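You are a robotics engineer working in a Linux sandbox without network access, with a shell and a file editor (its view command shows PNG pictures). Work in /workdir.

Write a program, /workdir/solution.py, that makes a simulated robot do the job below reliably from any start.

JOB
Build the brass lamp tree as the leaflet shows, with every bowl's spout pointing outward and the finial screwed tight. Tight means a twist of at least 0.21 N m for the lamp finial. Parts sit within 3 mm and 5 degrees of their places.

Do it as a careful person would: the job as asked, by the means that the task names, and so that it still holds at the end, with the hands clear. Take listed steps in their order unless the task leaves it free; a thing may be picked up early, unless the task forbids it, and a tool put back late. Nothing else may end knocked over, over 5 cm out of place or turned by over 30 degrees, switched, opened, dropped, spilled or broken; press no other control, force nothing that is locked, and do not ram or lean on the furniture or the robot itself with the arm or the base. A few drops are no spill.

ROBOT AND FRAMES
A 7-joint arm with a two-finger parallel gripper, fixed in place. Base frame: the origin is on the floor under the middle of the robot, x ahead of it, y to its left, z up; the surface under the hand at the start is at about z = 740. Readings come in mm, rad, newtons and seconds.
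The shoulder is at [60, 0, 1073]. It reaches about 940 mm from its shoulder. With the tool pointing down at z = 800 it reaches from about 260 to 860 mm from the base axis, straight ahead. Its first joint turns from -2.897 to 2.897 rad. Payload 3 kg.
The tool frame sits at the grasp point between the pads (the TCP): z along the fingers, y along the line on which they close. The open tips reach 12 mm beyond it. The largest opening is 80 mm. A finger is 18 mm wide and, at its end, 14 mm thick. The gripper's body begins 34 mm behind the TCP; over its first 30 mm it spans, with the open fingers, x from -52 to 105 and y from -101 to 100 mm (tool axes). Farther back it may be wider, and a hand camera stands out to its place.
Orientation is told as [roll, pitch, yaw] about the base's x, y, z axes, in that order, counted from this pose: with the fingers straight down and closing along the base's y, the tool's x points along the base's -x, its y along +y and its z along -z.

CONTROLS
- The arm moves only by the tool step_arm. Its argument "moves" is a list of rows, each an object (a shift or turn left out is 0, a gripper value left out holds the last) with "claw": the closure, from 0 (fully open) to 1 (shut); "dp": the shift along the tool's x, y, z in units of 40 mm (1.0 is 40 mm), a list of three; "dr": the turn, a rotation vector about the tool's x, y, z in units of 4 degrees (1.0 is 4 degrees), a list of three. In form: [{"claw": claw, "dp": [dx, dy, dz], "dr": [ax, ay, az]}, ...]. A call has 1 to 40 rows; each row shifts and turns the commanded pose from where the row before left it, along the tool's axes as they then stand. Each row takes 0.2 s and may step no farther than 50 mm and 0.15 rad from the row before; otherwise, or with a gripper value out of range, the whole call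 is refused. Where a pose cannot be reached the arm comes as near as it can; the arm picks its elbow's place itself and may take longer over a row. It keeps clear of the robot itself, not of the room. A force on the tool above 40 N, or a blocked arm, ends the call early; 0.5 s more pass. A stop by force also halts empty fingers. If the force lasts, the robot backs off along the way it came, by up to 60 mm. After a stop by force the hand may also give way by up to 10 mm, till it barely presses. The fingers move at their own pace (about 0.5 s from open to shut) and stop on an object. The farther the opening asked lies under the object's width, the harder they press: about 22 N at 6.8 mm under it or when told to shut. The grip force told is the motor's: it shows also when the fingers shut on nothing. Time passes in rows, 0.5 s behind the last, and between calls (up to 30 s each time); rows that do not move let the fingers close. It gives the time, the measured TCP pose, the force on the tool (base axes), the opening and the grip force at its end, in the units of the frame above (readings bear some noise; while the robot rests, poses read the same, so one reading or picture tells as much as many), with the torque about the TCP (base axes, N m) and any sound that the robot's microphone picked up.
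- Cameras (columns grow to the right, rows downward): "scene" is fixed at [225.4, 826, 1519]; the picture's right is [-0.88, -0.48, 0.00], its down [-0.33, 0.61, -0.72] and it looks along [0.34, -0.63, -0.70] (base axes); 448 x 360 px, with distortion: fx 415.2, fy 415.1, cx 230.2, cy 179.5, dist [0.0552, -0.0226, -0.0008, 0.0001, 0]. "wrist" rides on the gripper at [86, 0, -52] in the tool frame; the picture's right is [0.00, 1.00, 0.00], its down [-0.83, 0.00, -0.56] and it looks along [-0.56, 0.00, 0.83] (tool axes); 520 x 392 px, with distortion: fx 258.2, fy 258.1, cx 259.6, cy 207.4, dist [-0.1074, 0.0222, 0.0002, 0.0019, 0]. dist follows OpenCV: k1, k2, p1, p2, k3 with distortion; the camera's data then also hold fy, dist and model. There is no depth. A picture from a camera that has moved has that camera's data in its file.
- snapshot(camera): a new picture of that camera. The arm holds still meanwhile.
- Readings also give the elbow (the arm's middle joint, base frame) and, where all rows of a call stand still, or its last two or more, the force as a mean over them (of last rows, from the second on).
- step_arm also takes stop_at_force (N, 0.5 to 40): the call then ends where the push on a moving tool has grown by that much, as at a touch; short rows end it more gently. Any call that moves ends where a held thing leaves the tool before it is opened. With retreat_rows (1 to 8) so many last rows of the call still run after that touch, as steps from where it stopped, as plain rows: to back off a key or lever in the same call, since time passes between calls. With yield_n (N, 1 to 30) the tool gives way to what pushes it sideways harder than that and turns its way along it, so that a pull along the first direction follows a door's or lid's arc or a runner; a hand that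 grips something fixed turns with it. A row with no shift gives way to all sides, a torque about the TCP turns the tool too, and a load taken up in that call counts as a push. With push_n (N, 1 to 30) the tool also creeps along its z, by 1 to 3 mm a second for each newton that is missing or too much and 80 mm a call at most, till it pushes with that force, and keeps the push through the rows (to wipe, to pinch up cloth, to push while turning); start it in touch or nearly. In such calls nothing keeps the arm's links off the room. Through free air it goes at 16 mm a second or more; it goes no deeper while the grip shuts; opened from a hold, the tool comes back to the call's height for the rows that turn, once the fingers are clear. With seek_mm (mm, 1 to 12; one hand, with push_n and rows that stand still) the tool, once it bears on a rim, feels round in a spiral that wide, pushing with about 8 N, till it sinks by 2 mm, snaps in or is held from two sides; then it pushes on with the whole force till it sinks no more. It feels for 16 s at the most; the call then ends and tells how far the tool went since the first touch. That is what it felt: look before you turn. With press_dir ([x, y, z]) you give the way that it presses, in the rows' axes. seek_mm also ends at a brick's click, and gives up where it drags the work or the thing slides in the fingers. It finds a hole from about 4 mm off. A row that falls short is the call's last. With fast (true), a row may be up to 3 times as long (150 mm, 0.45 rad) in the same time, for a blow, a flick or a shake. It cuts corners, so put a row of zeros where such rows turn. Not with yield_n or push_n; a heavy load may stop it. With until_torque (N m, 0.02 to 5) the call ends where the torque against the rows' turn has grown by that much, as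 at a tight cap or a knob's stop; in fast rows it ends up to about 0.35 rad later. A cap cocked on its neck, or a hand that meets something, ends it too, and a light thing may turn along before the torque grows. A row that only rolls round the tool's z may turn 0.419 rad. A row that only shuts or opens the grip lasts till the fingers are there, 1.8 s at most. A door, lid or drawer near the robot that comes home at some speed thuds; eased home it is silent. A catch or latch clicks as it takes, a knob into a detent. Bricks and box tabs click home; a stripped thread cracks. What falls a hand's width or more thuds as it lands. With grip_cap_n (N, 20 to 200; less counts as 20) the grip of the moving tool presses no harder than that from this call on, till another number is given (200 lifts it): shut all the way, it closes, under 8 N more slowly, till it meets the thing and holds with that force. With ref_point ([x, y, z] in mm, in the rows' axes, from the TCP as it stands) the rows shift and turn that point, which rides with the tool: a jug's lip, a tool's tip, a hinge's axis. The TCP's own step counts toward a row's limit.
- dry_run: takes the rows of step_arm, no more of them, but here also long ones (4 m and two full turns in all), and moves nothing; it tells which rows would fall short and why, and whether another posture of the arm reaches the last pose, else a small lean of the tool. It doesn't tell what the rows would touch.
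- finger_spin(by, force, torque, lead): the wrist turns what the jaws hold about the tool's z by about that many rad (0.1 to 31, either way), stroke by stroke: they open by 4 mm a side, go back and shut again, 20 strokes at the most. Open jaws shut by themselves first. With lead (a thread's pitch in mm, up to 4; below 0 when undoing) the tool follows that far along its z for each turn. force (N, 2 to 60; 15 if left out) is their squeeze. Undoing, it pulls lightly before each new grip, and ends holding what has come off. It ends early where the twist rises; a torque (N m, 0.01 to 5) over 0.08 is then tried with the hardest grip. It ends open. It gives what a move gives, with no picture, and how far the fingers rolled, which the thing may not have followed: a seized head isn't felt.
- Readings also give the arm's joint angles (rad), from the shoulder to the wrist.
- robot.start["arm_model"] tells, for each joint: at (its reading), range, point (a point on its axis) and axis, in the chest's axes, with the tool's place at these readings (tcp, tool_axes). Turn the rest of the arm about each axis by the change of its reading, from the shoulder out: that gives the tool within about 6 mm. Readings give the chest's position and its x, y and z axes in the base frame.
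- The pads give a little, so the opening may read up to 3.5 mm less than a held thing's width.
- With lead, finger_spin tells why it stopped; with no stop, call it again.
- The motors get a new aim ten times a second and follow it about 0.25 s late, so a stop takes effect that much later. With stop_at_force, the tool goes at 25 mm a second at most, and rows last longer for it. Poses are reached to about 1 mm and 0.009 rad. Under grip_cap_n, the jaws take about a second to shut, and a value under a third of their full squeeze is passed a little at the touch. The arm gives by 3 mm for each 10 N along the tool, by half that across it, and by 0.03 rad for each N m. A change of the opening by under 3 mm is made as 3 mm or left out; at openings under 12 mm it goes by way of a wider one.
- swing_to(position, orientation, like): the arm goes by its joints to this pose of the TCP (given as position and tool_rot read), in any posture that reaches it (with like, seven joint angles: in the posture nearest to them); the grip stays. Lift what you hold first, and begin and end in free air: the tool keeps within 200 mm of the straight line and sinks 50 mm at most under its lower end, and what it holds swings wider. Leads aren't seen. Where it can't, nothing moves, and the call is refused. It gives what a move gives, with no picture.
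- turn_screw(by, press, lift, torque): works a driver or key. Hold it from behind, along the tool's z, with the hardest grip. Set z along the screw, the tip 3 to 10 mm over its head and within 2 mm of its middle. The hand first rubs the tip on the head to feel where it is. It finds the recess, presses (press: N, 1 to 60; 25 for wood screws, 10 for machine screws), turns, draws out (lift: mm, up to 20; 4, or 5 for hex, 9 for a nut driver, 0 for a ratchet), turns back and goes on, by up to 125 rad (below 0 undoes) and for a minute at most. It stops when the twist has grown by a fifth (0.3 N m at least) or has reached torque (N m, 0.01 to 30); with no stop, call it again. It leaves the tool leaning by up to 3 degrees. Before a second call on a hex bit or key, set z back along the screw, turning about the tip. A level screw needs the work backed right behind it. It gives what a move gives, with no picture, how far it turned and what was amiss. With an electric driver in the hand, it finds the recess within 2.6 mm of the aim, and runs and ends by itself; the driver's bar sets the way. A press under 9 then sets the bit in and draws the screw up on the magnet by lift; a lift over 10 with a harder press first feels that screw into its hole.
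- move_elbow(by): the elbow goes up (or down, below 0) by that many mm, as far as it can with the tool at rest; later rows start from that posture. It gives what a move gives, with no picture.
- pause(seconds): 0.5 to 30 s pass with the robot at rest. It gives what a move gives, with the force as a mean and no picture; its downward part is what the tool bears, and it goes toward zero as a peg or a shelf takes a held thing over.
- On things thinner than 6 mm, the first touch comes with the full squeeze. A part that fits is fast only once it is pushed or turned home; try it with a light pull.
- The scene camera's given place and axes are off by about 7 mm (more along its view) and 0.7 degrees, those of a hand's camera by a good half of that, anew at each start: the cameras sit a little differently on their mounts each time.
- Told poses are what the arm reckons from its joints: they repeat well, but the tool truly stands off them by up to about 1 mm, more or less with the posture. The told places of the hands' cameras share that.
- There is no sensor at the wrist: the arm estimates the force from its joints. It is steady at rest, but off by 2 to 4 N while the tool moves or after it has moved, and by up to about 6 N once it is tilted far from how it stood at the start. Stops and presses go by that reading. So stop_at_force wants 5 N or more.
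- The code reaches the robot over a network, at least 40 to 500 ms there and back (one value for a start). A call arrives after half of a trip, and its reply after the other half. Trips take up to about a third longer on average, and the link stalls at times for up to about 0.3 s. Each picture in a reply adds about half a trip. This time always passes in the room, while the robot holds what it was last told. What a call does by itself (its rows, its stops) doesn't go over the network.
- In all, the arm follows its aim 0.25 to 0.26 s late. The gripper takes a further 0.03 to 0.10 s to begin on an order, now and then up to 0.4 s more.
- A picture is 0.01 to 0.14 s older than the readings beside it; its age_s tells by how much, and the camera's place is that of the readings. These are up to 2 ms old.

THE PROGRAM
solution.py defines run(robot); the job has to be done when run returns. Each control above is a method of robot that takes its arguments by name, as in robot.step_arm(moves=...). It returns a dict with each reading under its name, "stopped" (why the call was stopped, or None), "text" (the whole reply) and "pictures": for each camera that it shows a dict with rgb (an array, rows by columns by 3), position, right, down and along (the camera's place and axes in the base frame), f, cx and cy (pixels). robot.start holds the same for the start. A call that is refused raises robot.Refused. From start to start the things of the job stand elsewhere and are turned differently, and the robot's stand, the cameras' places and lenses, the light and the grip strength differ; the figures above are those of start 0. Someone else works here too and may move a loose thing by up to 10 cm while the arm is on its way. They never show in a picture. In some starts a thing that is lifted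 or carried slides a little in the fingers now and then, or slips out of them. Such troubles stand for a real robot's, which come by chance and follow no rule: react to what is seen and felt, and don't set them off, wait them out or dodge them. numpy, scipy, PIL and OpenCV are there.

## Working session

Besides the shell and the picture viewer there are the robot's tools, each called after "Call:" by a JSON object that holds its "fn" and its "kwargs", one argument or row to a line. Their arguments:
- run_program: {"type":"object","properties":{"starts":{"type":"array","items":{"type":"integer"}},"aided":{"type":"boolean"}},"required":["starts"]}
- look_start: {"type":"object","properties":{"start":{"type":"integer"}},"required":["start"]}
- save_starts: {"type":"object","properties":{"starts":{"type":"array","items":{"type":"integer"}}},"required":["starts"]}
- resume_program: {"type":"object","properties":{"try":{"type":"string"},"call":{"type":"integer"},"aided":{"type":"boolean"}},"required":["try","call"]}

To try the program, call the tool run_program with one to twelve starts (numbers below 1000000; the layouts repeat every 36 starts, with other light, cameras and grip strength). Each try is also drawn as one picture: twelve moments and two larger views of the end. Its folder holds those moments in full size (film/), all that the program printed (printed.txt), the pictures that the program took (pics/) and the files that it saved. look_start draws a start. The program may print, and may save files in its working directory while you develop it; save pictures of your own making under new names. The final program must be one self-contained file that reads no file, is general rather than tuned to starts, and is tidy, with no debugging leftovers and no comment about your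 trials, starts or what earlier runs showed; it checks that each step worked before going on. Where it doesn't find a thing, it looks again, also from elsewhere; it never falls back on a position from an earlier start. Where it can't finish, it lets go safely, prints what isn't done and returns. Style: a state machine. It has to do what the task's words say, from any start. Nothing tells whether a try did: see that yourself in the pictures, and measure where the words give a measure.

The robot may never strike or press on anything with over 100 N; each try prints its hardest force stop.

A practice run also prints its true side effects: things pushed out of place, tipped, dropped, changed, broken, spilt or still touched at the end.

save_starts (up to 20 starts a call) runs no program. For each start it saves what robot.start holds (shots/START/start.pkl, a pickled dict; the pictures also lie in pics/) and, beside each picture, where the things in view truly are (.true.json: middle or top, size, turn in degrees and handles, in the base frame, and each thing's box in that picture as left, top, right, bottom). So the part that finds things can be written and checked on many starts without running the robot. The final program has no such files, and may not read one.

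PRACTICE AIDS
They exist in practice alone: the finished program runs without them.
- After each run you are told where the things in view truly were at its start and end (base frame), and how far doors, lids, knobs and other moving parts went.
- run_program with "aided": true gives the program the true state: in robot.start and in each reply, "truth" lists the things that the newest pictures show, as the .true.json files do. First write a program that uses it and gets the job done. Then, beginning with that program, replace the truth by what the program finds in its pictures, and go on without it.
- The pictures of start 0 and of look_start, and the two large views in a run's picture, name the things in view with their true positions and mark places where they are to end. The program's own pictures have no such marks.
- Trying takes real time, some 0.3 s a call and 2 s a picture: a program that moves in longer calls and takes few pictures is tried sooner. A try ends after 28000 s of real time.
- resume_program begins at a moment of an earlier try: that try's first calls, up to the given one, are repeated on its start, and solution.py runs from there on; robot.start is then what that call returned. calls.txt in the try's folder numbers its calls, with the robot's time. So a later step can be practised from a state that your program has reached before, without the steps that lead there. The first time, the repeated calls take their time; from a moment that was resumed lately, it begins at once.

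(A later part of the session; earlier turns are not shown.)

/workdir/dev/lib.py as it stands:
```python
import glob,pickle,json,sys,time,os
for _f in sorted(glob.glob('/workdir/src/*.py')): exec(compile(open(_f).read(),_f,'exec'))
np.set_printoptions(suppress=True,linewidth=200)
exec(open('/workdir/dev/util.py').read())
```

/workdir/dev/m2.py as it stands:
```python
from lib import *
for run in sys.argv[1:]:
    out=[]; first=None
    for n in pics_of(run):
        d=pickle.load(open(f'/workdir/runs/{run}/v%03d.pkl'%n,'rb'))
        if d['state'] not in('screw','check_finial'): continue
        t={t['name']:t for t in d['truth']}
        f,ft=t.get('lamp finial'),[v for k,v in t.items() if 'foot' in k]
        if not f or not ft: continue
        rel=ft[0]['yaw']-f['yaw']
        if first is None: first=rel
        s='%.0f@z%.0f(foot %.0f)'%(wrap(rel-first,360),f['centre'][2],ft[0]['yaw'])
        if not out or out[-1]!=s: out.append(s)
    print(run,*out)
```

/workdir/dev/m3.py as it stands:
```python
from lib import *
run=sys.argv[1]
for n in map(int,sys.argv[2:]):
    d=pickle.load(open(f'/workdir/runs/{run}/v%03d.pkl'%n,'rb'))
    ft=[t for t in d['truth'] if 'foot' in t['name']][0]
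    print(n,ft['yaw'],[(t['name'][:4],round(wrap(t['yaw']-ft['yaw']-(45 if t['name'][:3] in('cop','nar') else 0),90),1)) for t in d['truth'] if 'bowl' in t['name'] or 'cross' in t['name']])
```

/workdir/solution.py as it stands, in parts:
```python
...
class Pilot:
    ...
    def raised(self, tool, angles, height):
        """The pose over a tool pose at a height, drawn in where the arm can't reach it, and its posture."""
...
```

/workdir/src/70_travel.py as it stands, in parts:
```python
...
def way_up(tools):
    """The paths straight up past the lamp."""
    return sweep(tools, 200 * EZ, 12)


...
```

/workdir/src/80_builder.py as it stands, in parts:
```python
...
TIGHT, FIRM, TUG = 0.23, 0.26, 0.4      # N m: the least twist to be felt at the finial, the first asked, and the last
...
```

```bash
cd /workdir; cat src/30_vision.py
```

```text
# --------------------------------------------------------------------------
# Pictures of the hand's camera, and fitting shapes to the edges in them.
# --------------------------------------------------------------------------
CAMERA_IN_TOOL = pose((86.45, 0, -52), turn(-34.2 * DEG * EY) @ turn(90 * DEG * EZ))
OPPONENT_COLOURS = np.array([[0.3, 0, 1], [0.4, 1, -1], [0.3, -1, 0]], np.float32)
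TINTS = {       # as lines in the plane of log(red / green) and log(green / blue), which shadows leave alone
    'cloth': [(-0.35, -0.28), (-0.12, -0.09)],
    'grey': [(0, 0), (0.04, 0.05)],
    'wood': [(0.14, 0.2), (0.19, 0.36), (0.27, 0.36)],
    'brass': [(0.1, 0.42), (0.32, 0.6), (0.5, 1.0), (0.6, 1.6)],
    'copper': [(0.3, 0.15), (0.68, 0.42), (1.5, 0.6)]}


@functools.cache
def tint_tables():
    """For each tint, how much the points of that plane belong to it; in steps of 0.01 from -0.6."""
    plane = np.moveaxis(np.mgrid[:256, :256], 0, -1) / 100 - 0.6
    lines = [np.vstack([np.linspace(a, b, 40) for a, b in zip(line, line[1:])]) for line in TINTS.values()]
    away = np.array([np.linalg.norm(plane[:, :, None] - line, axis=-1).min(-1) for line in lines])
    shares = np.exp((away.min(0) - away) / 0.02)
    return dict(zip(TINTS, (shares / shares.sum(0) * np.exp(-(away / 0.25) ** 4)).astype(np.float32)))


def painted(size, patches, ground=0.0):
    """An image of convex patches, given as corners and a value."""
    image = np.full(tuple(size)[::-1], ground, np.float32)
    for corners, value in patches:
        cv2.fillConvexPoly(image, np.round(corners * 16).astype(np.int32), float(value), shift=4)
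    return image


class Lens:
    """Straightens a camera's pictures, and knows how the camera really sits on its mount."""
    BORDER = np.array([40, 29])

    def __init__(self, picture):
        rows, columns = picture['rgb'].shape[:2]
        self.size = np.array([columns, rows]) + 2 * self.BORDER
        self.focus, self.centre = picture['f'], self.BORDER + [picture['cx'], picture['cy']]
        bent = np.array([[picture['f'], 0, picture['cx']], [0, picture['fy'], picture['cy']], [0, 0, 1]])
        self.matrix = np.array([[self.focus, 0, self.centre[0]], [0, self.focus, self.centre[1]], [0, 0, 1]])
        self.maps = cv2.initUndistortRectifyMap(bent, np.array(picture['dist'], float), None, self.matrix,
                                                tuple(self.size.tolist()), cv2.CV_32FC1)
        self.covered = (self.maps[0] > 2) & (self.maps[0] < columns - 3) & (self.maps[1] > 2) & (self.maps[1] < rows - 3)
        self.covered[[0, -1]] = self.covered[:, [0, -1]] = False
        self.mount, self.white = np.eye(4), np.zeros(2)


class View:
    def __init__(self, lens, picture, tool, width):
        self.lens, self.width = lens, width
        axes = np.array([picture['right'], picture['down'], picture['along']]).T
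        self.tool = pose(tool[:3, 3], Rotation.from_matrix(axes).as_matrix() @ CAMERA_IN_TOOL[:3, :3].T)
        self.rgb = cv2.remap(picture['rgb'].astype(np.float32), *lens.maps, cv2.INTER_CUBIC,
                             borderMode=cv2.BORDER_REPLICATE).clip(0, 255)
        self.colour = cv2.GaussianBlur(self.rgb @ OPPONENT_COLOURS, (0, 0), 0.6)
        self.fingers, self.finger_edges = finger_shape(width)
        self.mask_fingers()

    @property
    def camera(self):
        return self.tool @ CAMERA_IN_TOOL @ self.lens.mount

    @property
    def steepness(self):
        """For each pixel, the sine of the angle by which it looks down."""
        rows, columns = (np.mgrid[:self.lens.size[1], :self.lens.size[0]] - self.lens.centre[::-1, None, None]) / self.lens.focus
        right, down, along = -self.camera[2, :3]
        return np.maximum((right * columns + down * rows + along) / np.sqrt(columns ** 2 + rows ** 2 + 1), 0).astype(np.float32)

    @property
    def chroma(self):
        return -np.diff(np.log(cv2.GaussianBlur(self.rgb, (0, 0), 0.7) + 8))

    def tints(self):
        red, green = np.moveaxis(np.round((self.chroma - self.lens.white + 0.6) * 100).clip(0, 255).astype(int), -1, 0)
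        return {name: table[red, green] for name, table in tint_tables().items()}

    def mask_fingers(self):
        fingers = cv2.dilate(self.silhouette(self.fingers, self.tool), np.ones((5, 5), np.uint8))
        self.usable = self.lens.covered & (fingers == 0)

    def at_width(self, width):
        """The same view with the fingers at another opening, to tell what they would hide."""
        view = copy.copy(self)
        view.fingers = finger_shape(width)[0]
        view.mask_fingers()
        return view

    def project(self, points):
        """Pixels and depths of points of the base frame."""
        seen = apply(inverse(self.camera), points)
        depth = np.maximum(seen[..., 2], 5)
        return seen[..., :2] / depth[..., None] * self.lens.focus + self.lens.centre, depth

    def read(self, image, pixels):
        """Values of an image at pixels; those outside get the value at the border."""
        column, row = np.moveaxis(np.round(pixels).clip(0, self.lens.size - 1).astype(int), -1, 0)
        return image[row, column]

    def hulls(self, shape, frame):
        """For each convex piece in front of the camera: its outline's corners and its depth."""
        pixels, depth = self.project(apply(frame, shape.points))
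        for piece in shape.pieces:
            if depth[piece].min() > 5:
                yield cv2.convexHull(pixels[piece].astype(np.float32))[:, 0], depth[piece].mean()

    def silhouette(self, shape, frame):
        return painted(self.lens.size, [(corners, 1) for corners, _ in self.hulls(shape, frame)])

    def free(self, things, margin=2):
        """The pixels that neither the fingers nor these (shape, pose) pairs take up."""
        taken = painted(self.lens.size, [(corners, 1) for thing in things for corners, _ in self.hulls(*thing)])
        return self.usable & (cv2.dilate(taken, np.ones((2 * margin + 1,) * 2, np.uint8)) == 0)

    def depths(self, things):
        """Rough depth picture of (shape, pose) pairs."""
        hulls = sorted((hull for thing in things for hull in self.hulls(*thing)), key=lambda hull: -hull[1])
        return cv2.erode(painted(self.lens.size, hulls, 1e4), np.ones((3, 3), np.uint8))

    def outline(self, shape, frame, others=None):
        """Points along the shape's visible edges, in its own frame, with their normals in the picture."""
        pixels, depth = self.project(apply(frame, shape.points))
        loops = [piece[cv2.convexHull(pixels[piece].astype(np.float32), returnPoints=False)[:, 0]]
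                 for piece in shape.pieces if depth[piece].min() > 5]
        on_hull = sum(map(len, loops))
        lines = [shape.points[np.r_[loop, loop[0]]] for loop in loops] + shape.marks(apply(inverse(frame), self.camera[:3, 3]))
        if not lines:
            return np.zeros((0, 3)), np.zeros((0, 2))
        starts, ends = np.concatenate([line[:-1] for line in lines]), np.concatenate([line[1:] for line in lines])
        steps = self.project(apply(frame, ends))[0] - self.project(apply(frame, starts))[0]
        lengths = np.linalg.norm(steps, axis=1).clip(1e-6, 900)
        run = np.cumsum(lengths)
        stops = np.arange(1.2, run[-1], 2.5)
        side = np.searchsorted(run, stops)
        back = ((run[side] - stops) / lengths[side])[:, None]
        own = starts[side] * back + ends[side] * (1 - back)
        normals = unit(steps[side])[:, ::-1] * [1, -1]
        pixels, depth = self.project(apply(frame, own))
        past_fingers = np.abs(apply(inverse(self.tool) @ frame, own)[:, 1]) < (self.width / 2 + 1.5 if shape.pieces else np.inf)
        visible = self.read(self.usable, pixels) | (past_fingers & self.read(self.lens.covered, pixels))
        if loops:
            nearest = self.read(self.depths([(shape, frame)]), pixels + 2.6 * normals * (side < on_hull)[:, None])
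            visible &= nearest > np.where(side < on_hull, 5e3, depth - 22)
        if others is not None:
            visible &= self.read(others, pixels) > depth - 3
        return own[visible], normals[visible]

    def edges(self, pixels, normals, reach):
        """The best edge along each normal within about reach pixels, and how sharp it is (0 to 1)."""
        steps = np.arange(-np.ceil(reach * 2) - 2, np.ceil(reach * 2) + 3) / 2
        lines = pixels[:, None] + steps[:, None] * normals[:, None]
        aside = (normals[:, ::-1] * [1, -1])[:, None]
        profile = sum(cv2.remap(self.colour, (lines + k * aside).astype(np.float32), None, cv2.INTER_CUBIC)
                      for k in (-1, 0, 1)) / 3
        slope = np.linalg.norm(profile[:, 2:] - profile[:, :-2], axis=2)
        before, here, after, steps = slope[:, :-2], slope[:, 1:-1], slope[:, 2:], steps[2:-2]
        sharp = (here / (here + 8)) ** 2 * ((here >= before) & (here > after))
        best = np.arange(len(pixels)), (sharp * np.exp(-(steps / reach) ** 2)).argmax(1)
        before, here, after = before[best], here[best], after[best]
        offset = steps[best[1]] + np.clip((after - before) / np.maximum(2 * here - before - after, 1e-6), -1, 1) / 4
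        return offset, sharp[best]

    def measure(self, shape, frame, reach, others=None):
        """Edge points in the base frame, how far off the picture shows them (pixels), their weights,
        and how many pixels they move along their normals for a mm along each base axis."""
        own, normals = self.outline(shape, frame, others)
        points = apply(frame, own)
        if not len(points):
            return points, np.zeros(0), np.zeros(0), points
        pixels, depth = self.project(points)
        offset, weight = self.edges(pixels, normals, reach)
        outward = ((pixels - self.lens.centre) * normals).sum(1)
        rate = np.c_[normals * self.lens.focus, -outward] / depth[:, None] @ self.camera[:3, :3].T
        return points, offset, weight, rate


def robust_step(slopes, offsets, weights, reach, trust, strayed):
    """Least squares that outliers don't sway. Trust is the prior's information, strayed the way gone from it."""
    step, scale = np.zeros(slopes.shape[1]), max(0.4, reach / 4)
    for _ in range(8):
        weighted = slopes.T * (0.25 * weights / (scale ** 2 + (offsets - slopes @ step) ** 2))
        step = np.linalg.solve(weighted @ slopes + trust, weighted @ offsets - trust @ strayed)
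    return step


def fit(shape, guess, views, spread, reaches=(6, 4, 3, 2, 1.5), others=(), axes=np.eye(3)):
    """Moves a shape onto the edges in the views. Spread tells how far the guess may be off, along (mm) and
    about (degrees) the axes. Gives the pose and the share of the outline that the pictures bear out."""
    both = np.kron(np.eye(2), axes)
    trust = both @ np.diag((np.array(spread) * [1, 1, 1, DEG, DEG, DEG]) ** -2.0) @ both.T
    hiding = [view.depths(others) if others else None for view in views]
    frame, support = guess, 0.0
    for reach in reaches:
        found = [view.measure(shape, frame, reach, hidden) for view, hidden in zip(views, hiding)]
        points, offsets, weights, rates = map(np.concatenate, zip(*found))
        if len(points) < 20:
            return frame, 0.0
        pivot = apply(frame, shape.middle)
        slopes = np.c_[rates, np.cross(points - pivot, rates)]
        strayed = np.r_[pivot - apply(guess, shape.middle), turn_vector(frame[:3, :3] @ guess[:3, :3].T)]
        step = robust_step(slopes, offsets, weights, reach, trust, strayed)
        frame = shifted(turned(frame, step[3:], pivot), step[:3])
        support = np.mean(np.minimum(weights / 0.4, 1) * np.exp(-((offsets - slopes @ step) / 0.8) ** 2))
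    return frame, support


def best_fit(shape, guesses, *arguments):
    return max((fit(shape, guess, *arguments) for guess in guesses), key=lambda result: result[1])


def calibrate(lens, finger_views, foot_views=(), foot=None, reaches=(4, 3, 2, 1.5, 1.5)):
    """Finds how the camera sits on its mount from the fingers, and from the foot, whose pose it refines."""
    trust = np.diag(np.array([5, 5, 5, DEG, DEG, DEG, 20, 20, 2, 20 * DEG]) ** -2.0)
    for reach in reaches:
        rows = []
        for view in [*finger_views, *foot_views]:
            on_foot = view in foot_views
            shape, frame = (FOOT_SHAPE, foot) if on_foot else (view.finger_edges, view.tool)
            points, offsets, weights, rates = view.measure(shape, frame, reach)
            camera = view.camera
            by_mount = -np.c_[rates @ camera[:3, :3], np.cross(points - camera[:3, 3], rates) @ camera[:3, :3]]
            by_foot = np.c_[rates, np.cross(points - frame[:3, 3], rates)[:, 2]] * on_foot
            rows.append((np.c_[by_mount, by_foot], offsets, weights))
        strayed = np.r_[lens.mount[:3, 3], turn_vector(lens.mount[:3, :3]), np.zeros(4)]
        step = robust_step(*map(np.concatenate, zip(*rows)), reach, trust, strayed)
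        lens.mount = lens.mount @ pose(step[:3], turn(step[3:6]))
        if foot_views:
            foot = shifted(foot @ spin(step[9]), step[6:9])
    for view in [*finger_views, *foot_views]:
        view.mask_fingers()
    view = finger_views[0]
    lens.white = np.median(view.chroma[(view.silhouette(view.fingers, view.tool) > 0) & lens.covered
                                       & (view.rgb.mean(2) > 90)], axis=0)
    return foot
```

```bash
cd /workdir; cat src/66_finding.py
```

```text
# --------------------------------------------------------------------------
# Finding things: roughly on a chart made of several views, then exactly in close views.
# --------------------------------------------------------------------------
SEEN = 0.33     # the least support of a fit that counts


class Chart:
    """The tints of some views, laid onto a level plane round the robot. Known things are left out."""
    CELL, CELLS = 3.0, 700

    def __init__(self, views, height, known=()):
        self.corner = np.array([-self.CELL * self.CELLS / 2] * 2 + [height])
        sums = np.zeros((len(TINTS) + 1, self.CELLS, self.CELLS), np.float32)
        for view in views:
            weight = view.free(known) * view.steepness ** 4
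            seen = view.camera[:3, :3].T @ np.c_[EX * self.CELL, EY * self.CELL, self.corner - view.camera[:3, 3]]
            ahead = seen[2, 0] * np.arange(self.CELLS) + seen[2, 1] * np.arange(self.CELLS)[:, None] + seen[2, 2] > 0
            for total, image in zip(sums, [1, *view.tints.values()]):
                total += cv2.warpPerspective(weight * image, view.lens.matrix @ seen, total.shape,
                                             flags=cv2.INTER_LINEAR | cv2.WARP_INVERSE_MAP) * ahead
        self.tints = dict(zip(TINTS, sums[1:] / (sums[0] + 0.01)))

    def spot(self, cells):
        return self.corner + np.asarray(cells) @ np.eye(2, 3) * self.CELL

    def area(self, points):
        """1 within the convex hull of some points."""
        cells = cv2.convexHull(((points - self.corner)[:, :2] / self.CELL).astype(np.float32))[:, 0]
        return painted((self.CELLS, self.CELLS), [(cells, 1)])

    def table_outline(self, known):
        """The outline of the cloth that shows, joined to the one known so far."""
        cloth = cv2.morphologyEx((self.tints['cloth'] > 0.5).astype(np.uint8), cv2.MORPH_OPEN, np.ones((5, 5)))
        outlines = cv2.findContours(cloth, cv2.RETR_EXTERNAL, cv2.CHAIN_APPROX_SIMPLE)[0]
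        if not outlines:
            raise Trouble('the table is not in sight')
        corners = np.vstack([self.spot(max(outlines, key=cv2.contourArea)[:, 0]), known])
        return corners[ConvexHull(corners[:, :2]).vertices]

    def match(self, image, pattern, angles=(0,)):
        """Where a pattern of (points, weight) patches fits the image best, and the mean weighted value there."""
        half = int(max(np.linalg.norm(points[:, :2], axis=1).max() for points, _ in pattern) / self.CELL) + 1
        best = -np.inf, None
        for angle in angles:
            patches = [((apply(spin(angle), points)[:, :2] / self.CELL + half).astype(np.float32), weight)
                       for points, weight in pattern]
            kernel = painted((2 * half + 1,) * 2, [(cv2.convexHull(cells)[:, 0], weight) for cells, weight in patches])
            _, score, _, cell = cv2.minMaxLoc(cv2.filter2D(image, -1, kernel / np.abs(kernel).sum()))
            if score > best[0]:
                best = score, shifted(spin(angle), self.spot(cell))
        return best


def find_furniture(scene, views):
    """Enters the table's outline, the foot, the boards and the leaflet into the scene."""
    chart = Chart(views, scene.table + 8)
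    scene.outline = chart.table_outline(scene.outline)
    tints, on_table = chart.tints, chart.area(scene.outline)
    score, foot = chart.match((tints['brass'] - tints['cloth'] - tints['wood']) * on_table, [(circle(73, 0), 1)])
    if score < 0.6:
        raise Trouble('the foot is not in sight')
    if scene.built:
        find_lamp(scene, views, [foot[:3, 3]])
    else:
        scene.foot = Part(FOOT, fit(FOOT_SHAPE, shifted(foot, -8 * EZ), views, (6, 6, 1, 0.1, 0.1, 0.1))[0])

    half = BOARD_SIDE / 2
    board_shape = Shape([cuboid((-half, -half, -1), (half, half, 0))])
    wood, boards = (tints['wood'] - tints['cloth']) * on_table, []
    while True:
        score, board = chart.match(wood, [(board_shape.points, 1)], np.arange(0, 90, 3) * DEG)
        if score < 0.6:
            break
        wood *= 1 - chart.area(apply(board, board_shape.points))
        board = shifted(board, EZ * (BOARD_THICKNESS - 8))
        boards.append(fit(board_shape, board, views, (6, 6, 0.1, 0.05, 0.05, 3), others=scene.drawn())[0])
    scene.boards = max(boards, scene.boards, key=len)

    half = LEAFLET_WIDTH / 2
    foot_line = [(cuboid((-25, -half - 25, 0), (20, half + 25, 0)), -1), (cuboid((0, -half, 0), (40, half, 0)), 1)]
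    angles = heading(foot[:3, 3]) + np.arange(-45, 46, 3) * DEG
    score, leaflet = chart.match((tints['grey'] - tints['cloth']) * on_table, foot_line, angles)
    if score > 0.4 and scene.leaflet is None:
        leaflet = shifted(leaflet, -8 * EZ) @ spin(LEAFLET_LEAN, EY)
        scene.leaflet = best_fit(LEAFLET_SHAPE, [leaflet @ pose(EY * aside) for aside in range(-60, 61, 20)], views,
                                 (8, 8, 0.5, 0.1, 0.1, 3), (8, 5, 3, 2), scene.drawn())[0]
    scene.furnish()


def find_lamp(scene, views, spots=()):
    """Follows the lamp if it has been shifted or turned as a whole, by more than a picture may err or a loose
    cross may turn. Spots are other places where it may stand."""
    foot = scene.foot.frame
    shape = Shape([apply(inverse(foot) @ part.frame, part.kind.shape.points[piece])
                   for part in [scene.foot, *scene.built] for piece in part.kind.shape.pieces])
    frame, support = fit(shape, foot, views, (3, 3, 0.1, 0.02, 0.02, 3), (8, 6, 4, 3, 2, 1.5))
    if support < 0.4:
        guesses = [pose([*spot[:2], scene.table], foot[:3, :3]) @ spin(angle * DEG)
                   for spot in [foot[:3, 3], *spots] for angle in range(-40, 41, 10)]
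        moved, better = best_fit(shape, guesses, views, (10, 10, 0.1, 0.02, 0.02, 6), (20, 16, 12, 8, 6, 4, 3, 2, 1.5))
        if better > support + 0.1:
            frame, support = moved, better
    shift, angle = (frame - foot)[:3, 3] * [1, 1, 0], wrap(heading(frame[:3, 0]) - heading(foot[:3, 0]))
    if support > SEEN:
        scene.move_lamp(shifted(foot, shift * (np.linalg.norm(shift) > 2)) @ spin(angle * (scene.clamped or abs(angle) > 7 * DEG)))
    return support


def rod_turn(view, foot):
    """By how much the square rod is turned against a pose of the foot, from where its nearest corner shows
    between the two beside it."""
    eye, reach = apply(inverse(foot), view.camera[:3, 3]), 4 * np.sqrt(2)
    across = np.arange(-8, 8, 0.04)
    grid = np.arange(100, 175)[:, None, None] * EZ + across[:, None] * level(heading(eye) + np.pi / 2)
    strip = cv2.remap(view.colour, view.project(apply(foot, grid))[0].astype(np.float32), None, cv2.INTER_CUBIC)
    slope = np.linalg.norm(np.gradient(cv2.GaussianBlur(strip, (0, 0), 4), across, axis=1), axis=2).mean(0)
    left, corner, right = (np.argmax(slope * inside) for inside in (across < -4, np.abs(across) < 2, across > 4))
    aside = (across[corner] - (across[left] + across[right]) / 2) * (1 - reach / np.linalg.norm(eye[:2]))
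    return wrap(heading(eye) + np.arcsin(aside / reach) - np.pi / 4, np.pi / 2)


def sightings(scene, views, kinds, searched=()):
    """Spots with metal that no known thing accounts for, each with the kinds of part that it may be."""
    chart = Chart(views, scene.table + 18, scene.drawn())
    open_area = chart.area(scene.outline)
    open_area = cv2.erode(open_area, np.ones((11, 11)))
    for spot in searched:
        open_area *= 1 - chart.area(spot + circle(25, 0))
    crosses = [kind for kind in kinds if isinstance(kind, Cross)]
    for kind in crosses:
        pattern = [(kind.shape.points[piece], 1) for piece in kind.shape.pieces]
        score, frame = chart.match(chart.tints['brass'] * open_area, pattern, np.arange(0, 90, 5) * DEG)
        if score > 0.3 and all(np.linalg.norm(frame[:3, 3] - spot) > 25 for spot in searched):
            return [(frame[:3, 3], crosses + [kind for kind in kinds if kind.metal == 'brass' and kind not in crosses])]
    found = []
    for metal in ('brass', 'copper'):
        image = chart.tints[metal] * open_area
        suspects = [kind for kind in kinds if kind.metal == metal and kind not in crosses]
        while suspects and len(found) < 24:
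            score, frame = chart.match(image, [(circle(20, 0), 0.3), (circle(13, 0), 1)])
            if score < 0.25:
                break
            image *= 1 - chart.area(apply(frame, circle(32, 0)))
            found.append((frame[:3, 3], suspects))
    return found


def evidence(view, metal, known):
    """Above 0 where a view shows this metal, below 0 where it shows something else, 0 where it can't tell."""
    others = sum(view.tints[name] for name in TINTS if name not in (metal, 'grey'))
    return (view.tints[metal] - others) * view.free(known, 1)


def gain(views, images, shape, frame):
    """The evidence within a shape's silhouettes, in square mm."""
    return sum((image * view.silhouette(shape, frame)).sum() * (view.project(apply(frame, shape.middle))[1] / view.lens.focus) ** 2
               for view, image in zip(views, images))


def is_there(scene, views, part):
    """Whether the views show a part's metal where it is thought to be; true too where they can't tell."""
    shown = area = 0
    for view in views:
        inside = view.silhouette(*part.drawn) * view.free(scene.drawn([part]), 1)
        shown, area = shown + (inside * view.tints[part.kind.metal]).sum(), area + inside.sum()
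    return area < 150 or shown > 0.3 * area


def rough_poses(scene, kind, views, images, spot, reach=24.0):
    """Each rest of a kind at its best place near a spot of the table, by falling evidence."""
    steps = np.arange(-reach, reach + 1, 2)
    shifts = np.array(list(itertools.product(steps, steps, (0, 6, 11, BOARD_THICKNESS))))
    lowest, highest = scene.bearing(spot + shifts, kind)
    shifts = shifts[(lowest - 1 < spot[2] + shifts[:, 2]) & (spot[2] + shifts[:, 2] < highest + 1)]
    gains = np.zeros((len(kind.rests), len(shifts)))
    for view, image in zip(views, images):
        centre, depth = view.project(spot + 15 * EZ)
        scale = min(1.0, 0.8 * depth / view.lens.focus)
        moves = np.round((view.project(spot + 15 * EZ + shifts)[0] - centre) * scale).astype(int)
        half, slack = int((kind.shape.radius + 12) * 1.3 * scale * view.lens.focus / depth), np.abs(moves).max()
        to_patch = np.c_[np.eye(2) * scale, half + slack - centre * scale]
        patch = cv2.warpAffine(cv2.GaussianBlur(image, (0, 0), 0.5 / scale), to_patch, (2 * (half + slack) + 1,) * 2)
        for row, rest in zip(gains, kind.rests):
            hulls = view.hulls(kind.shape, shifted(rest, spot))
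            template = painted((2 * half + 1,) * 2, [((corners - centre) * scale + half, 1) for corners, _ in hulls])
            sums = cv2.matchTemplate(patch, template, cv2.TM_CCORR)
            row += sums[moves[:, 1] + slack, moves[:, 0] + slack] * (depth / view.lens.focus / scale) ** 2
    return [(gains[k].max(), shifted(kind.rests[k], spot + shifts[gains[k].argmax()])) for k in np.argsort(-gains.max(1))]


def aim_spout(kind, frame, views, spread, known, within):
    """Tries a fitted bowl at other turns about its axis, up to so many degrees, and fits it again at the best."""
    turns = [frame @ spin(roll * DEG) for roll in range(-within, within + 1, 2 if within < 45 else 3)]
    frame = best_fit(kind.shape, turns, views, (0.3, 0.3, 0.3, 0.5, 0.5, 0.5), (2,), known)[0]
    return fit(kind.shape, frame, views, spread, (2, 1.5, 1.5), known)


def settle(scene, kind, guess, views, spread=(4, 4, 4, 10, 10, 10), within=12, without=()):
    """Fits a part that rests on something. One that stands all but upright is taken to be upright."""
    known = scene.drawn(without)
    frame, support = fit(kind.shape, guess, views, spread, (6, 5, 4, 3, 2, 1.5), known)
    if isinstance(kind, Cross) and tilt(frame) > 2 * DEG:
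        frame, support = fit(kind.shape, frame, views, spread, (10, 8, 6, 4, 3, 2, 1.5), known)
    if isinstance(kind, Bowl) and within:
        frame, support = aim_spout(kind, frame, views, spread, known, within)
    if tilt(frame) < 8 * DEG:
        upright = turned(frame, np.cross(frame[:3, 2], EZ), apply(frame, kind.shape.middle))
        upright, also = fit(kind.shape, upright, views, (2, 2, spread[2], 0.02, 0.02, 5), (3, 2, 1.5), known)
        if also > support - 0.04:
            frame, support = upright, also
    if not kind.symmetry and tilt(frame) > 8 * DEG:
        frame = frame @ spin(heading(-frame[2, :2]))
    return Part(kind, frame, support)


def identify(scene, views, spot, kinds):
    """The part that accounts best for what the views show at a spot, or None, and whether it is beyond doubt."""
    images = {metal: [evidence(view, metal, scene.drawn()) for view in views] for metal in {kind.metal for kind in kinds}}
    spot = np.array([*spot[:2], scene.table])
    guesses = [(value, kind, frame) for kind in kinds
               for value, frame in rough_poses(scene, kind, views, images[kind.metal], spot)]
    guesses.sort(key=lambda guess: -guess[0])
    most, tried = max(guesses[0][0], 300), []
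    for value, kind, guess in guesses:
        rivals = [frame for other, frame in tried if other is kind and abs(tilt(frame) - tilt(guess)) < 0.1]
        if value > 0.7 * most and len(rivals) < 4 and all(kind.turned_by(guess, frame) > 30 * DEG for frame in rivals):
            tried.append((kind, guess))

    def merit(part):
        lowest, highest = scene.bearing(part.middle, part.kind)
        bottom = part.kind.lowest(part.frame)
        afloat = max(bottom - highest, lowest - bottom, 2) - 2
        return part.support + gain(views, images[part.kind.metal], *part.drawn) / most - afloat / 30

    parts = sorted((settle(scene, kind, guess, views, within=0) for kind, guess in tried), key=merit, reverse=True)
    parts = [settle(scene, part.kind, part.frame, views, within=within) for part, within in zip(parts, (180, 20, 20))]
    parts.sort(key=merit, reverse=True)
    if not parts or parts[0].support < 0.3:
        return None, False
    best = parts[0]
    rivals = [merit(part) for part in parts if part.kind is not best.kind or 15 * DEG < best.kind.turned_by(part.frame, best.frame)]
    return best, best.support > 0.45 and (best.kind is STEM or merit(best) > max(rivals, default=0) + 0.08)


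def find_in_fingers(kind, grip, view, sag):
    """The pose of a held part and its support. It keeps close to the grip, and sags by about so many mm at most,
    unless the picture is clearly better explained by its having slid or turned."""
    guess, axes = view.tool @ grip, view.tool[:3, :3]
    frame, support = fit(kind.shape, guess, [view], (0.7, 0.7, sag, 1, 1, 1.5), (5, 4, 3, 2, 1.5))
    down = -unit(way_out(view.tool))
    guesses = [shifted(view.tool @ spin(pitch * DEG, EY) @ grip, down * slide + np.cross(down, axes[:, 1]) * aside)
               for slide, aside, pitch in itertools.product((0, 5, 10), (-5, 0, 5), (-20, 0, 20))]
    guesses += [view.tool @ spin(twist * DEG) @ grip for twist in (-30, -15, 15, 30)]
    moved, better = best_fit(kind.shape, guesses, [view], (2, 1, 2, 3, 8, 5), (8, 6, 4, 3, 2, 1.5), (), axes)
    if better > max(support + 0.08, 0.42):
        frame, support = moved, better
    if isinstance(kind, Bowl) and unit(apply(inverse(frame), view.camera[:3, 3]) - 25 * EZ)[2] > np.sin(50 * DEG):
        turned_frame, better = aim_spout(kind, frame, [view], (0.3, 0.3, 0.3, 0.5, 0.5, 3), (), 20)
        if better > support + 0.01:
            frame, support = turned_frame, better
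    return frame, support


def find_rod(scene, foot, views, held=()):
    """The pose of the foot that puts its rod where the views show it, and its support. When only the rod's tip
    is left to see, the cross under it tells how far away it is."""
    guess, spread, least = foot.frame, 1.5, 0
    for cross in [part for part in scene.built if part.kind is NARROW]:
        frame, least = find_cross(scene, cross, views, held)
        guess, spread = shifted(guess, (frame - cross.frame)[:3, 3] * [1, 1, 0]), 0.5
    bottom = max([SHOULDER] + [part.kind.seat + part.kind.shape.points[:, 2].max() for part in scene.built])
    frame, support = fit(rod_shape(bottom), guess, views, (spread, spread, 0.3, 0.02, 0.02, 0.02), (6, 5, 4, 3, 2, 1.5),
                         [*scene.drawn([foot]), *held])
    return (frame, support) if support > SEEN else (guess, max(support, least))


def find_cross(scene, cross, views, held=()):
    """The pose of a cross that lies on its seat, and its support."""
    fits = [fit(cross.kind.shape, scene.in_seat(cross) @ spin(angle * DEG), views, (1, 1, 0.3, 0.2, 0.2, 2),
                (8, 6, 4, 3, 2, 1.5), [*scene.drawn([cross]), *held]) for angle in (0, -4, 4)]
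    return max(fits, key=lambda result: result[1] + 0.05 * (result is fits[0]))


def find_on_lamp(scene, part, views):
    """Brings the pose of a part on the lamp up to date, and tells whether the views show it there."""
    kind, known, spread = part.kind, scene.drawn([part]), (2, 2, 0.3, 0.5, 0.5, 3)
    if isinstance(kind, Cross):
        frame, support = find_cross(scene, part, views)
    else:
        depths = np.arange(0, FINIAL.seat - FINIAL_HOME + 1, 1.5) if kind is FINIAL else [0]
        guesses = [shifted(scene.in_seat(part), -depth * EZ) for depth in depths]
        frame, support = best_fit(kind.shape, guesses, views, spread, (10, 8, 6, 4, 3, 2, 1.5), known)
    if isinstance(kind, Bowl):
        frame, support = aim_spout(kind, frame, views, spread, known, 12 if support > 0.45 else 180)
    if support < 0.45:
        raised = [shifted(frame, height * EZ) for height in np.arange(3, scene.seat_of(part).entry + 3, 4)]
        stuck, better = best_fit(kind.shape, raised, views, (2, 2, 2, 5, 5, 5), (8, 6, 4, 3, 2, 1.5), known)
        if better > max(support + 0.12, 0.42):
            frame, support = stuck, better
    if support > SEEN:
        part.frame, part.support = frame, support
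        if scene.is_seated(part) and kind is not FINIAL:
            part.frame = scene.in_seat(part)
    return support > SEEN
```

```bash
cd /workdir; grep -n "way_up\|disfavour\|turns_left\|screwed\|FIRM" src/*.py | cut -c1-170; cat dev/mkd.sh; ls dev/mk*; ls scenes | tr '\n' ' '
```

```text
src/25_kinds.py:113:FINIAL_HOME = FINIAL.seat - FINIAL_TURNS * THREAD_PITCH     # its height once it is screwed down
src/70_travel.py:22:def way_up(tools):
src/70_travel.py:170:        path = np.vstack([path, way_up(path[-1:])[0]])
src/75_planner.py:41:                extra[alive] += 0.3 * crowding(lamp, way_up(paths[alive, -1]), boxes)
src/75_planner.py:72:    def disfavour(self, part, holds):
src/75_planner.py:86:        cost = self.access(part, [part.frame], holds, built)[0] + self.disfavour(part, holds)
src/80_builder.py:7:TIGHT, FIRM, TUG = 0.23, 0.26, 0.4      # N m: the least twist to be felt at the finial, the first asked, and the last
src/80_builder.py:29:        self.inspected = self.twist_felt = self.screwed = self.tight = False
src/80_builder.py:164:            return self.finish if self.screwed else self.check_finial
src/80_builder.py:428:        self.tight = self.twist_felt and not self.turns_left(finial)
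src/80_builder.py:431:        self.screwed, self.inspected = True, False
src/80_builder.py:434:    def turns_left(self, finial):
src/80_builder.py:442:        twist = FIRM if self.count('screwing down the finial', 7) == 1 else TIGHT
src/80_builder.py:455:        scene.clamped, self.twist_felt, left = True, False, 2 * np.pi * self.turns_left(finial)
src/80_builder.py:496:            print('The finial is not screwed tight.')
#!/bin/bash
cd /workdir; cat src/*.py dev/dbg.py $1 > solution.py; python -m pyflakes solution.py 2>/dev/null | grep -v redefinition; python -c "import solution"
dev/mk.sh
dev/mkd.sh
01.pkl 05.pkl 06.pkl 10.pkl 12.pkl 13.pkl 18.pkl 19.pkl 21.pkl 22.pkl 25.pkl 26.pkl 27.pkl 33.pkl 34.pkl 
```

```bash
cd /workdir/dev; export OMP_NUM_THREADS=1 OPENBLAS_NUM_THREADS=1; (python pl.py 1 5 6 10 12 13 18 19 > /tmp/p1.txt 2>&1 &  python pl.py 21 22 25 26 27 33 34 > /tmp/p2.txt 2>&1; wait); cut -c1-520 /tmp/p1.txt /tmp/p2.txt
```

```text
1 [35s] CLEAR fi(109):10.7 35/0>35/0 TABLE 6s | CLEAR st(90):9.7 25/0>25/0 TABLE 7s | CLEAR co(50):6.2 20/3>-30/0 TABLE 7s | wi(0):2.6 49/0>50/0 sl6 1s | st(90):1.3 20/0>-70/0 1s | na(13):0.9 4/4>-11/0 1s | co(48):4.3 -9/3>40/0 1s | fi(110):1.8 50/0>-59/0 1s
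5 [52s] CLEAR fi(109):9.2 34/0>34/0 TABLE 14s | CLEAR co(178):10.0 60/2>-27/0 TABLE 3s | wi(0):3.6 50/0>50/0 1s | br(0):6.3 -4/0>-4/0 TABLE 8s | st(0):1.9 40/0>40/0 3s | na(0):1.0 15/0>14/0 1s | fi(110):1.9 50/0>-59/0 1s
6 [32s] CLEAR fi(107):8.3 15/0>-2/2 TABLE 6s | CLEAR co(179):10.1 60/0>-27/0 TABLE 3s | wi(0):2.8 50/0>50/0 sl6 1s | st(0):1.5 50/0>50/0 3s | na(15):0.7 15/4>0/0 1s | fi(90):1.6 35/0>-54/0 2s
10 [41s] CLEAR fi(92):7.8 5/0>5/1 TABLE 5s | CLEAR br(180):10.3 54/0>-33/0 TABLE 4s | CLEAR co(50):8.4 -11/9>-11/10 TABLE 4s | wi(0):3.5 54/0>55/0 sl6 1s | st(0):1.6 49/0>50/0 3s | na(0):0.7 0/0>0/0 1s | co(49):9.8 25/0>24/1 TABLE 6s | fi(90):1.5 35/0>-54/0 2s
12 [30s] CLEAR fi(89):7.6 4/0>5/0 TABLE 5s | wi(0):2.9 50/0>50/0 sl6 1s | st(0):2.2 40/0>40/0 2s | na(0):0.7 0/0>0/0 1s | co(177):10.3 56/2>-32/0 TABLE 1s | fi(90):1.5 35/0>-54/0 1s
13 [10s] wi(0):2.6 49/0>50/0 sl6 1s | st(90):1.8 30/0>-59/0 0s | na(0):0.7 0/0>0/0 1s | co(0):3.9 -9/0>-10/0 1s | fi(108):1.9 48/0>-59/0 0s
18 [24s] CLEAR fi(89):7.2 -5/0>-4/0 TABLE 3s | wi(0):3.3 50/0>50/0 1s | st(0):3.3 39/0>40/0 sl12 3s | na(12):2.8 42/9>50/0 0s | fi(90):1.7 45/0>-45/0 2s
19 [37s] CLEAR fi(109):6.5 -19/0>0/0 TABLE 6s | wi(0):3.3 50/0>50/0 sl6 1s | br(41):6.9 -11/9>33/7 TABLE 10s | st(0):4.4 60/0>59/0 2s | na(0):0.7 0/0>0/0 1s | fi(90):1.6 50/0>-40/0 1s
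21 [25s] CLEAR st(90):6.0 19/0>20/0 TABLE 3s | CLEAR fi(88):6.0 -6/0>-4/0 TABLE 2s | wi(0):2.6 49/0>50/0 sl6 1s | br(42):5.5 -3/3>40/0 askew 1s | st(90):1.4 20/0>-70/0 1s | na(0):0.7 0/0>0/0 1s | fi(90):1.5 40/0>-50/0 2s
22 [30s] CLEAR fi(108):6.7 3/0>-14/0 TABLE 5s | wi(9):2.9 48/9>50/0 sl6 1s | st(0):1.6 50/0>50/0 3s | na(11):0.9 -10/3>0/0 1s | co(49):5.1 -9/2>40/0 1s | fi(90):1.7 40/0>-50/0 1s
25 [39s] CLEAR fi(109):9.8 14/14>15/14 TABLE 3s | CLEAR co(48):5.8 18/4>-29/0 TABLE 7s | CLEAR st(90):8.6 35/0>35/0 TABLE 7s | wi(0):2.9 50/0>50/0 sl6 1s | st(90):1.4 20/0>-70/0 1s | na(0):1.1 -25/0>-25/0 1s | fi(110):1.9 50/0>-59/0 1s
26 [18s] wi(0):2.8 49/0>50/0 sl6 1s | st(0):2.0 50/0>50/0 2s | na(0):2.7 30/0>29/0 1s | fi(109):2.3 43/0>-65/0 0s
27 [27s] CLEAR st(90):6.4 20/0>20/0 TABLE 1s | CLEAR fi(108):6.9 27/0>10/0 TABLE 4s | wi(0):2.8 49/0>50/0 sl6 1s | st(90):1.5 30/0>-59/0 0s | na(0):0.7 0/0>0/0 1s | fi(90):1.5 40/0>-50/0 1s
33 [37s] CLEAR fi(90):7.9 14/0>15/0 TABLE 5s | wi(0):2.8 50/0>50/0 sl6 1s | st(0):1.9 40/0>40/0 4s | na(0):0.9 14/0>15/0 1s | co(178):9.8 60/2>-27/0 TABLE 3s | fi(90):1.6 40/0>-50/0 1s
34 [24s] CLEAR fi(89):7.7 -15/0>-15/0 TABLE 5s | wi(0):2.8 50/0>50/0 sl6 1s | st(90):2.1 29/0>-59/0 0s | na(0):0.7 0/0>0/0 1s | co(0):4.1 -9/0>-10/0 1s | fi(90):1.6 35/0>-55/0 1s
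```

```bash
cd /workdir; dev/mkd.sh; wc -l solution.py
```

```text
2368 solution.py
```

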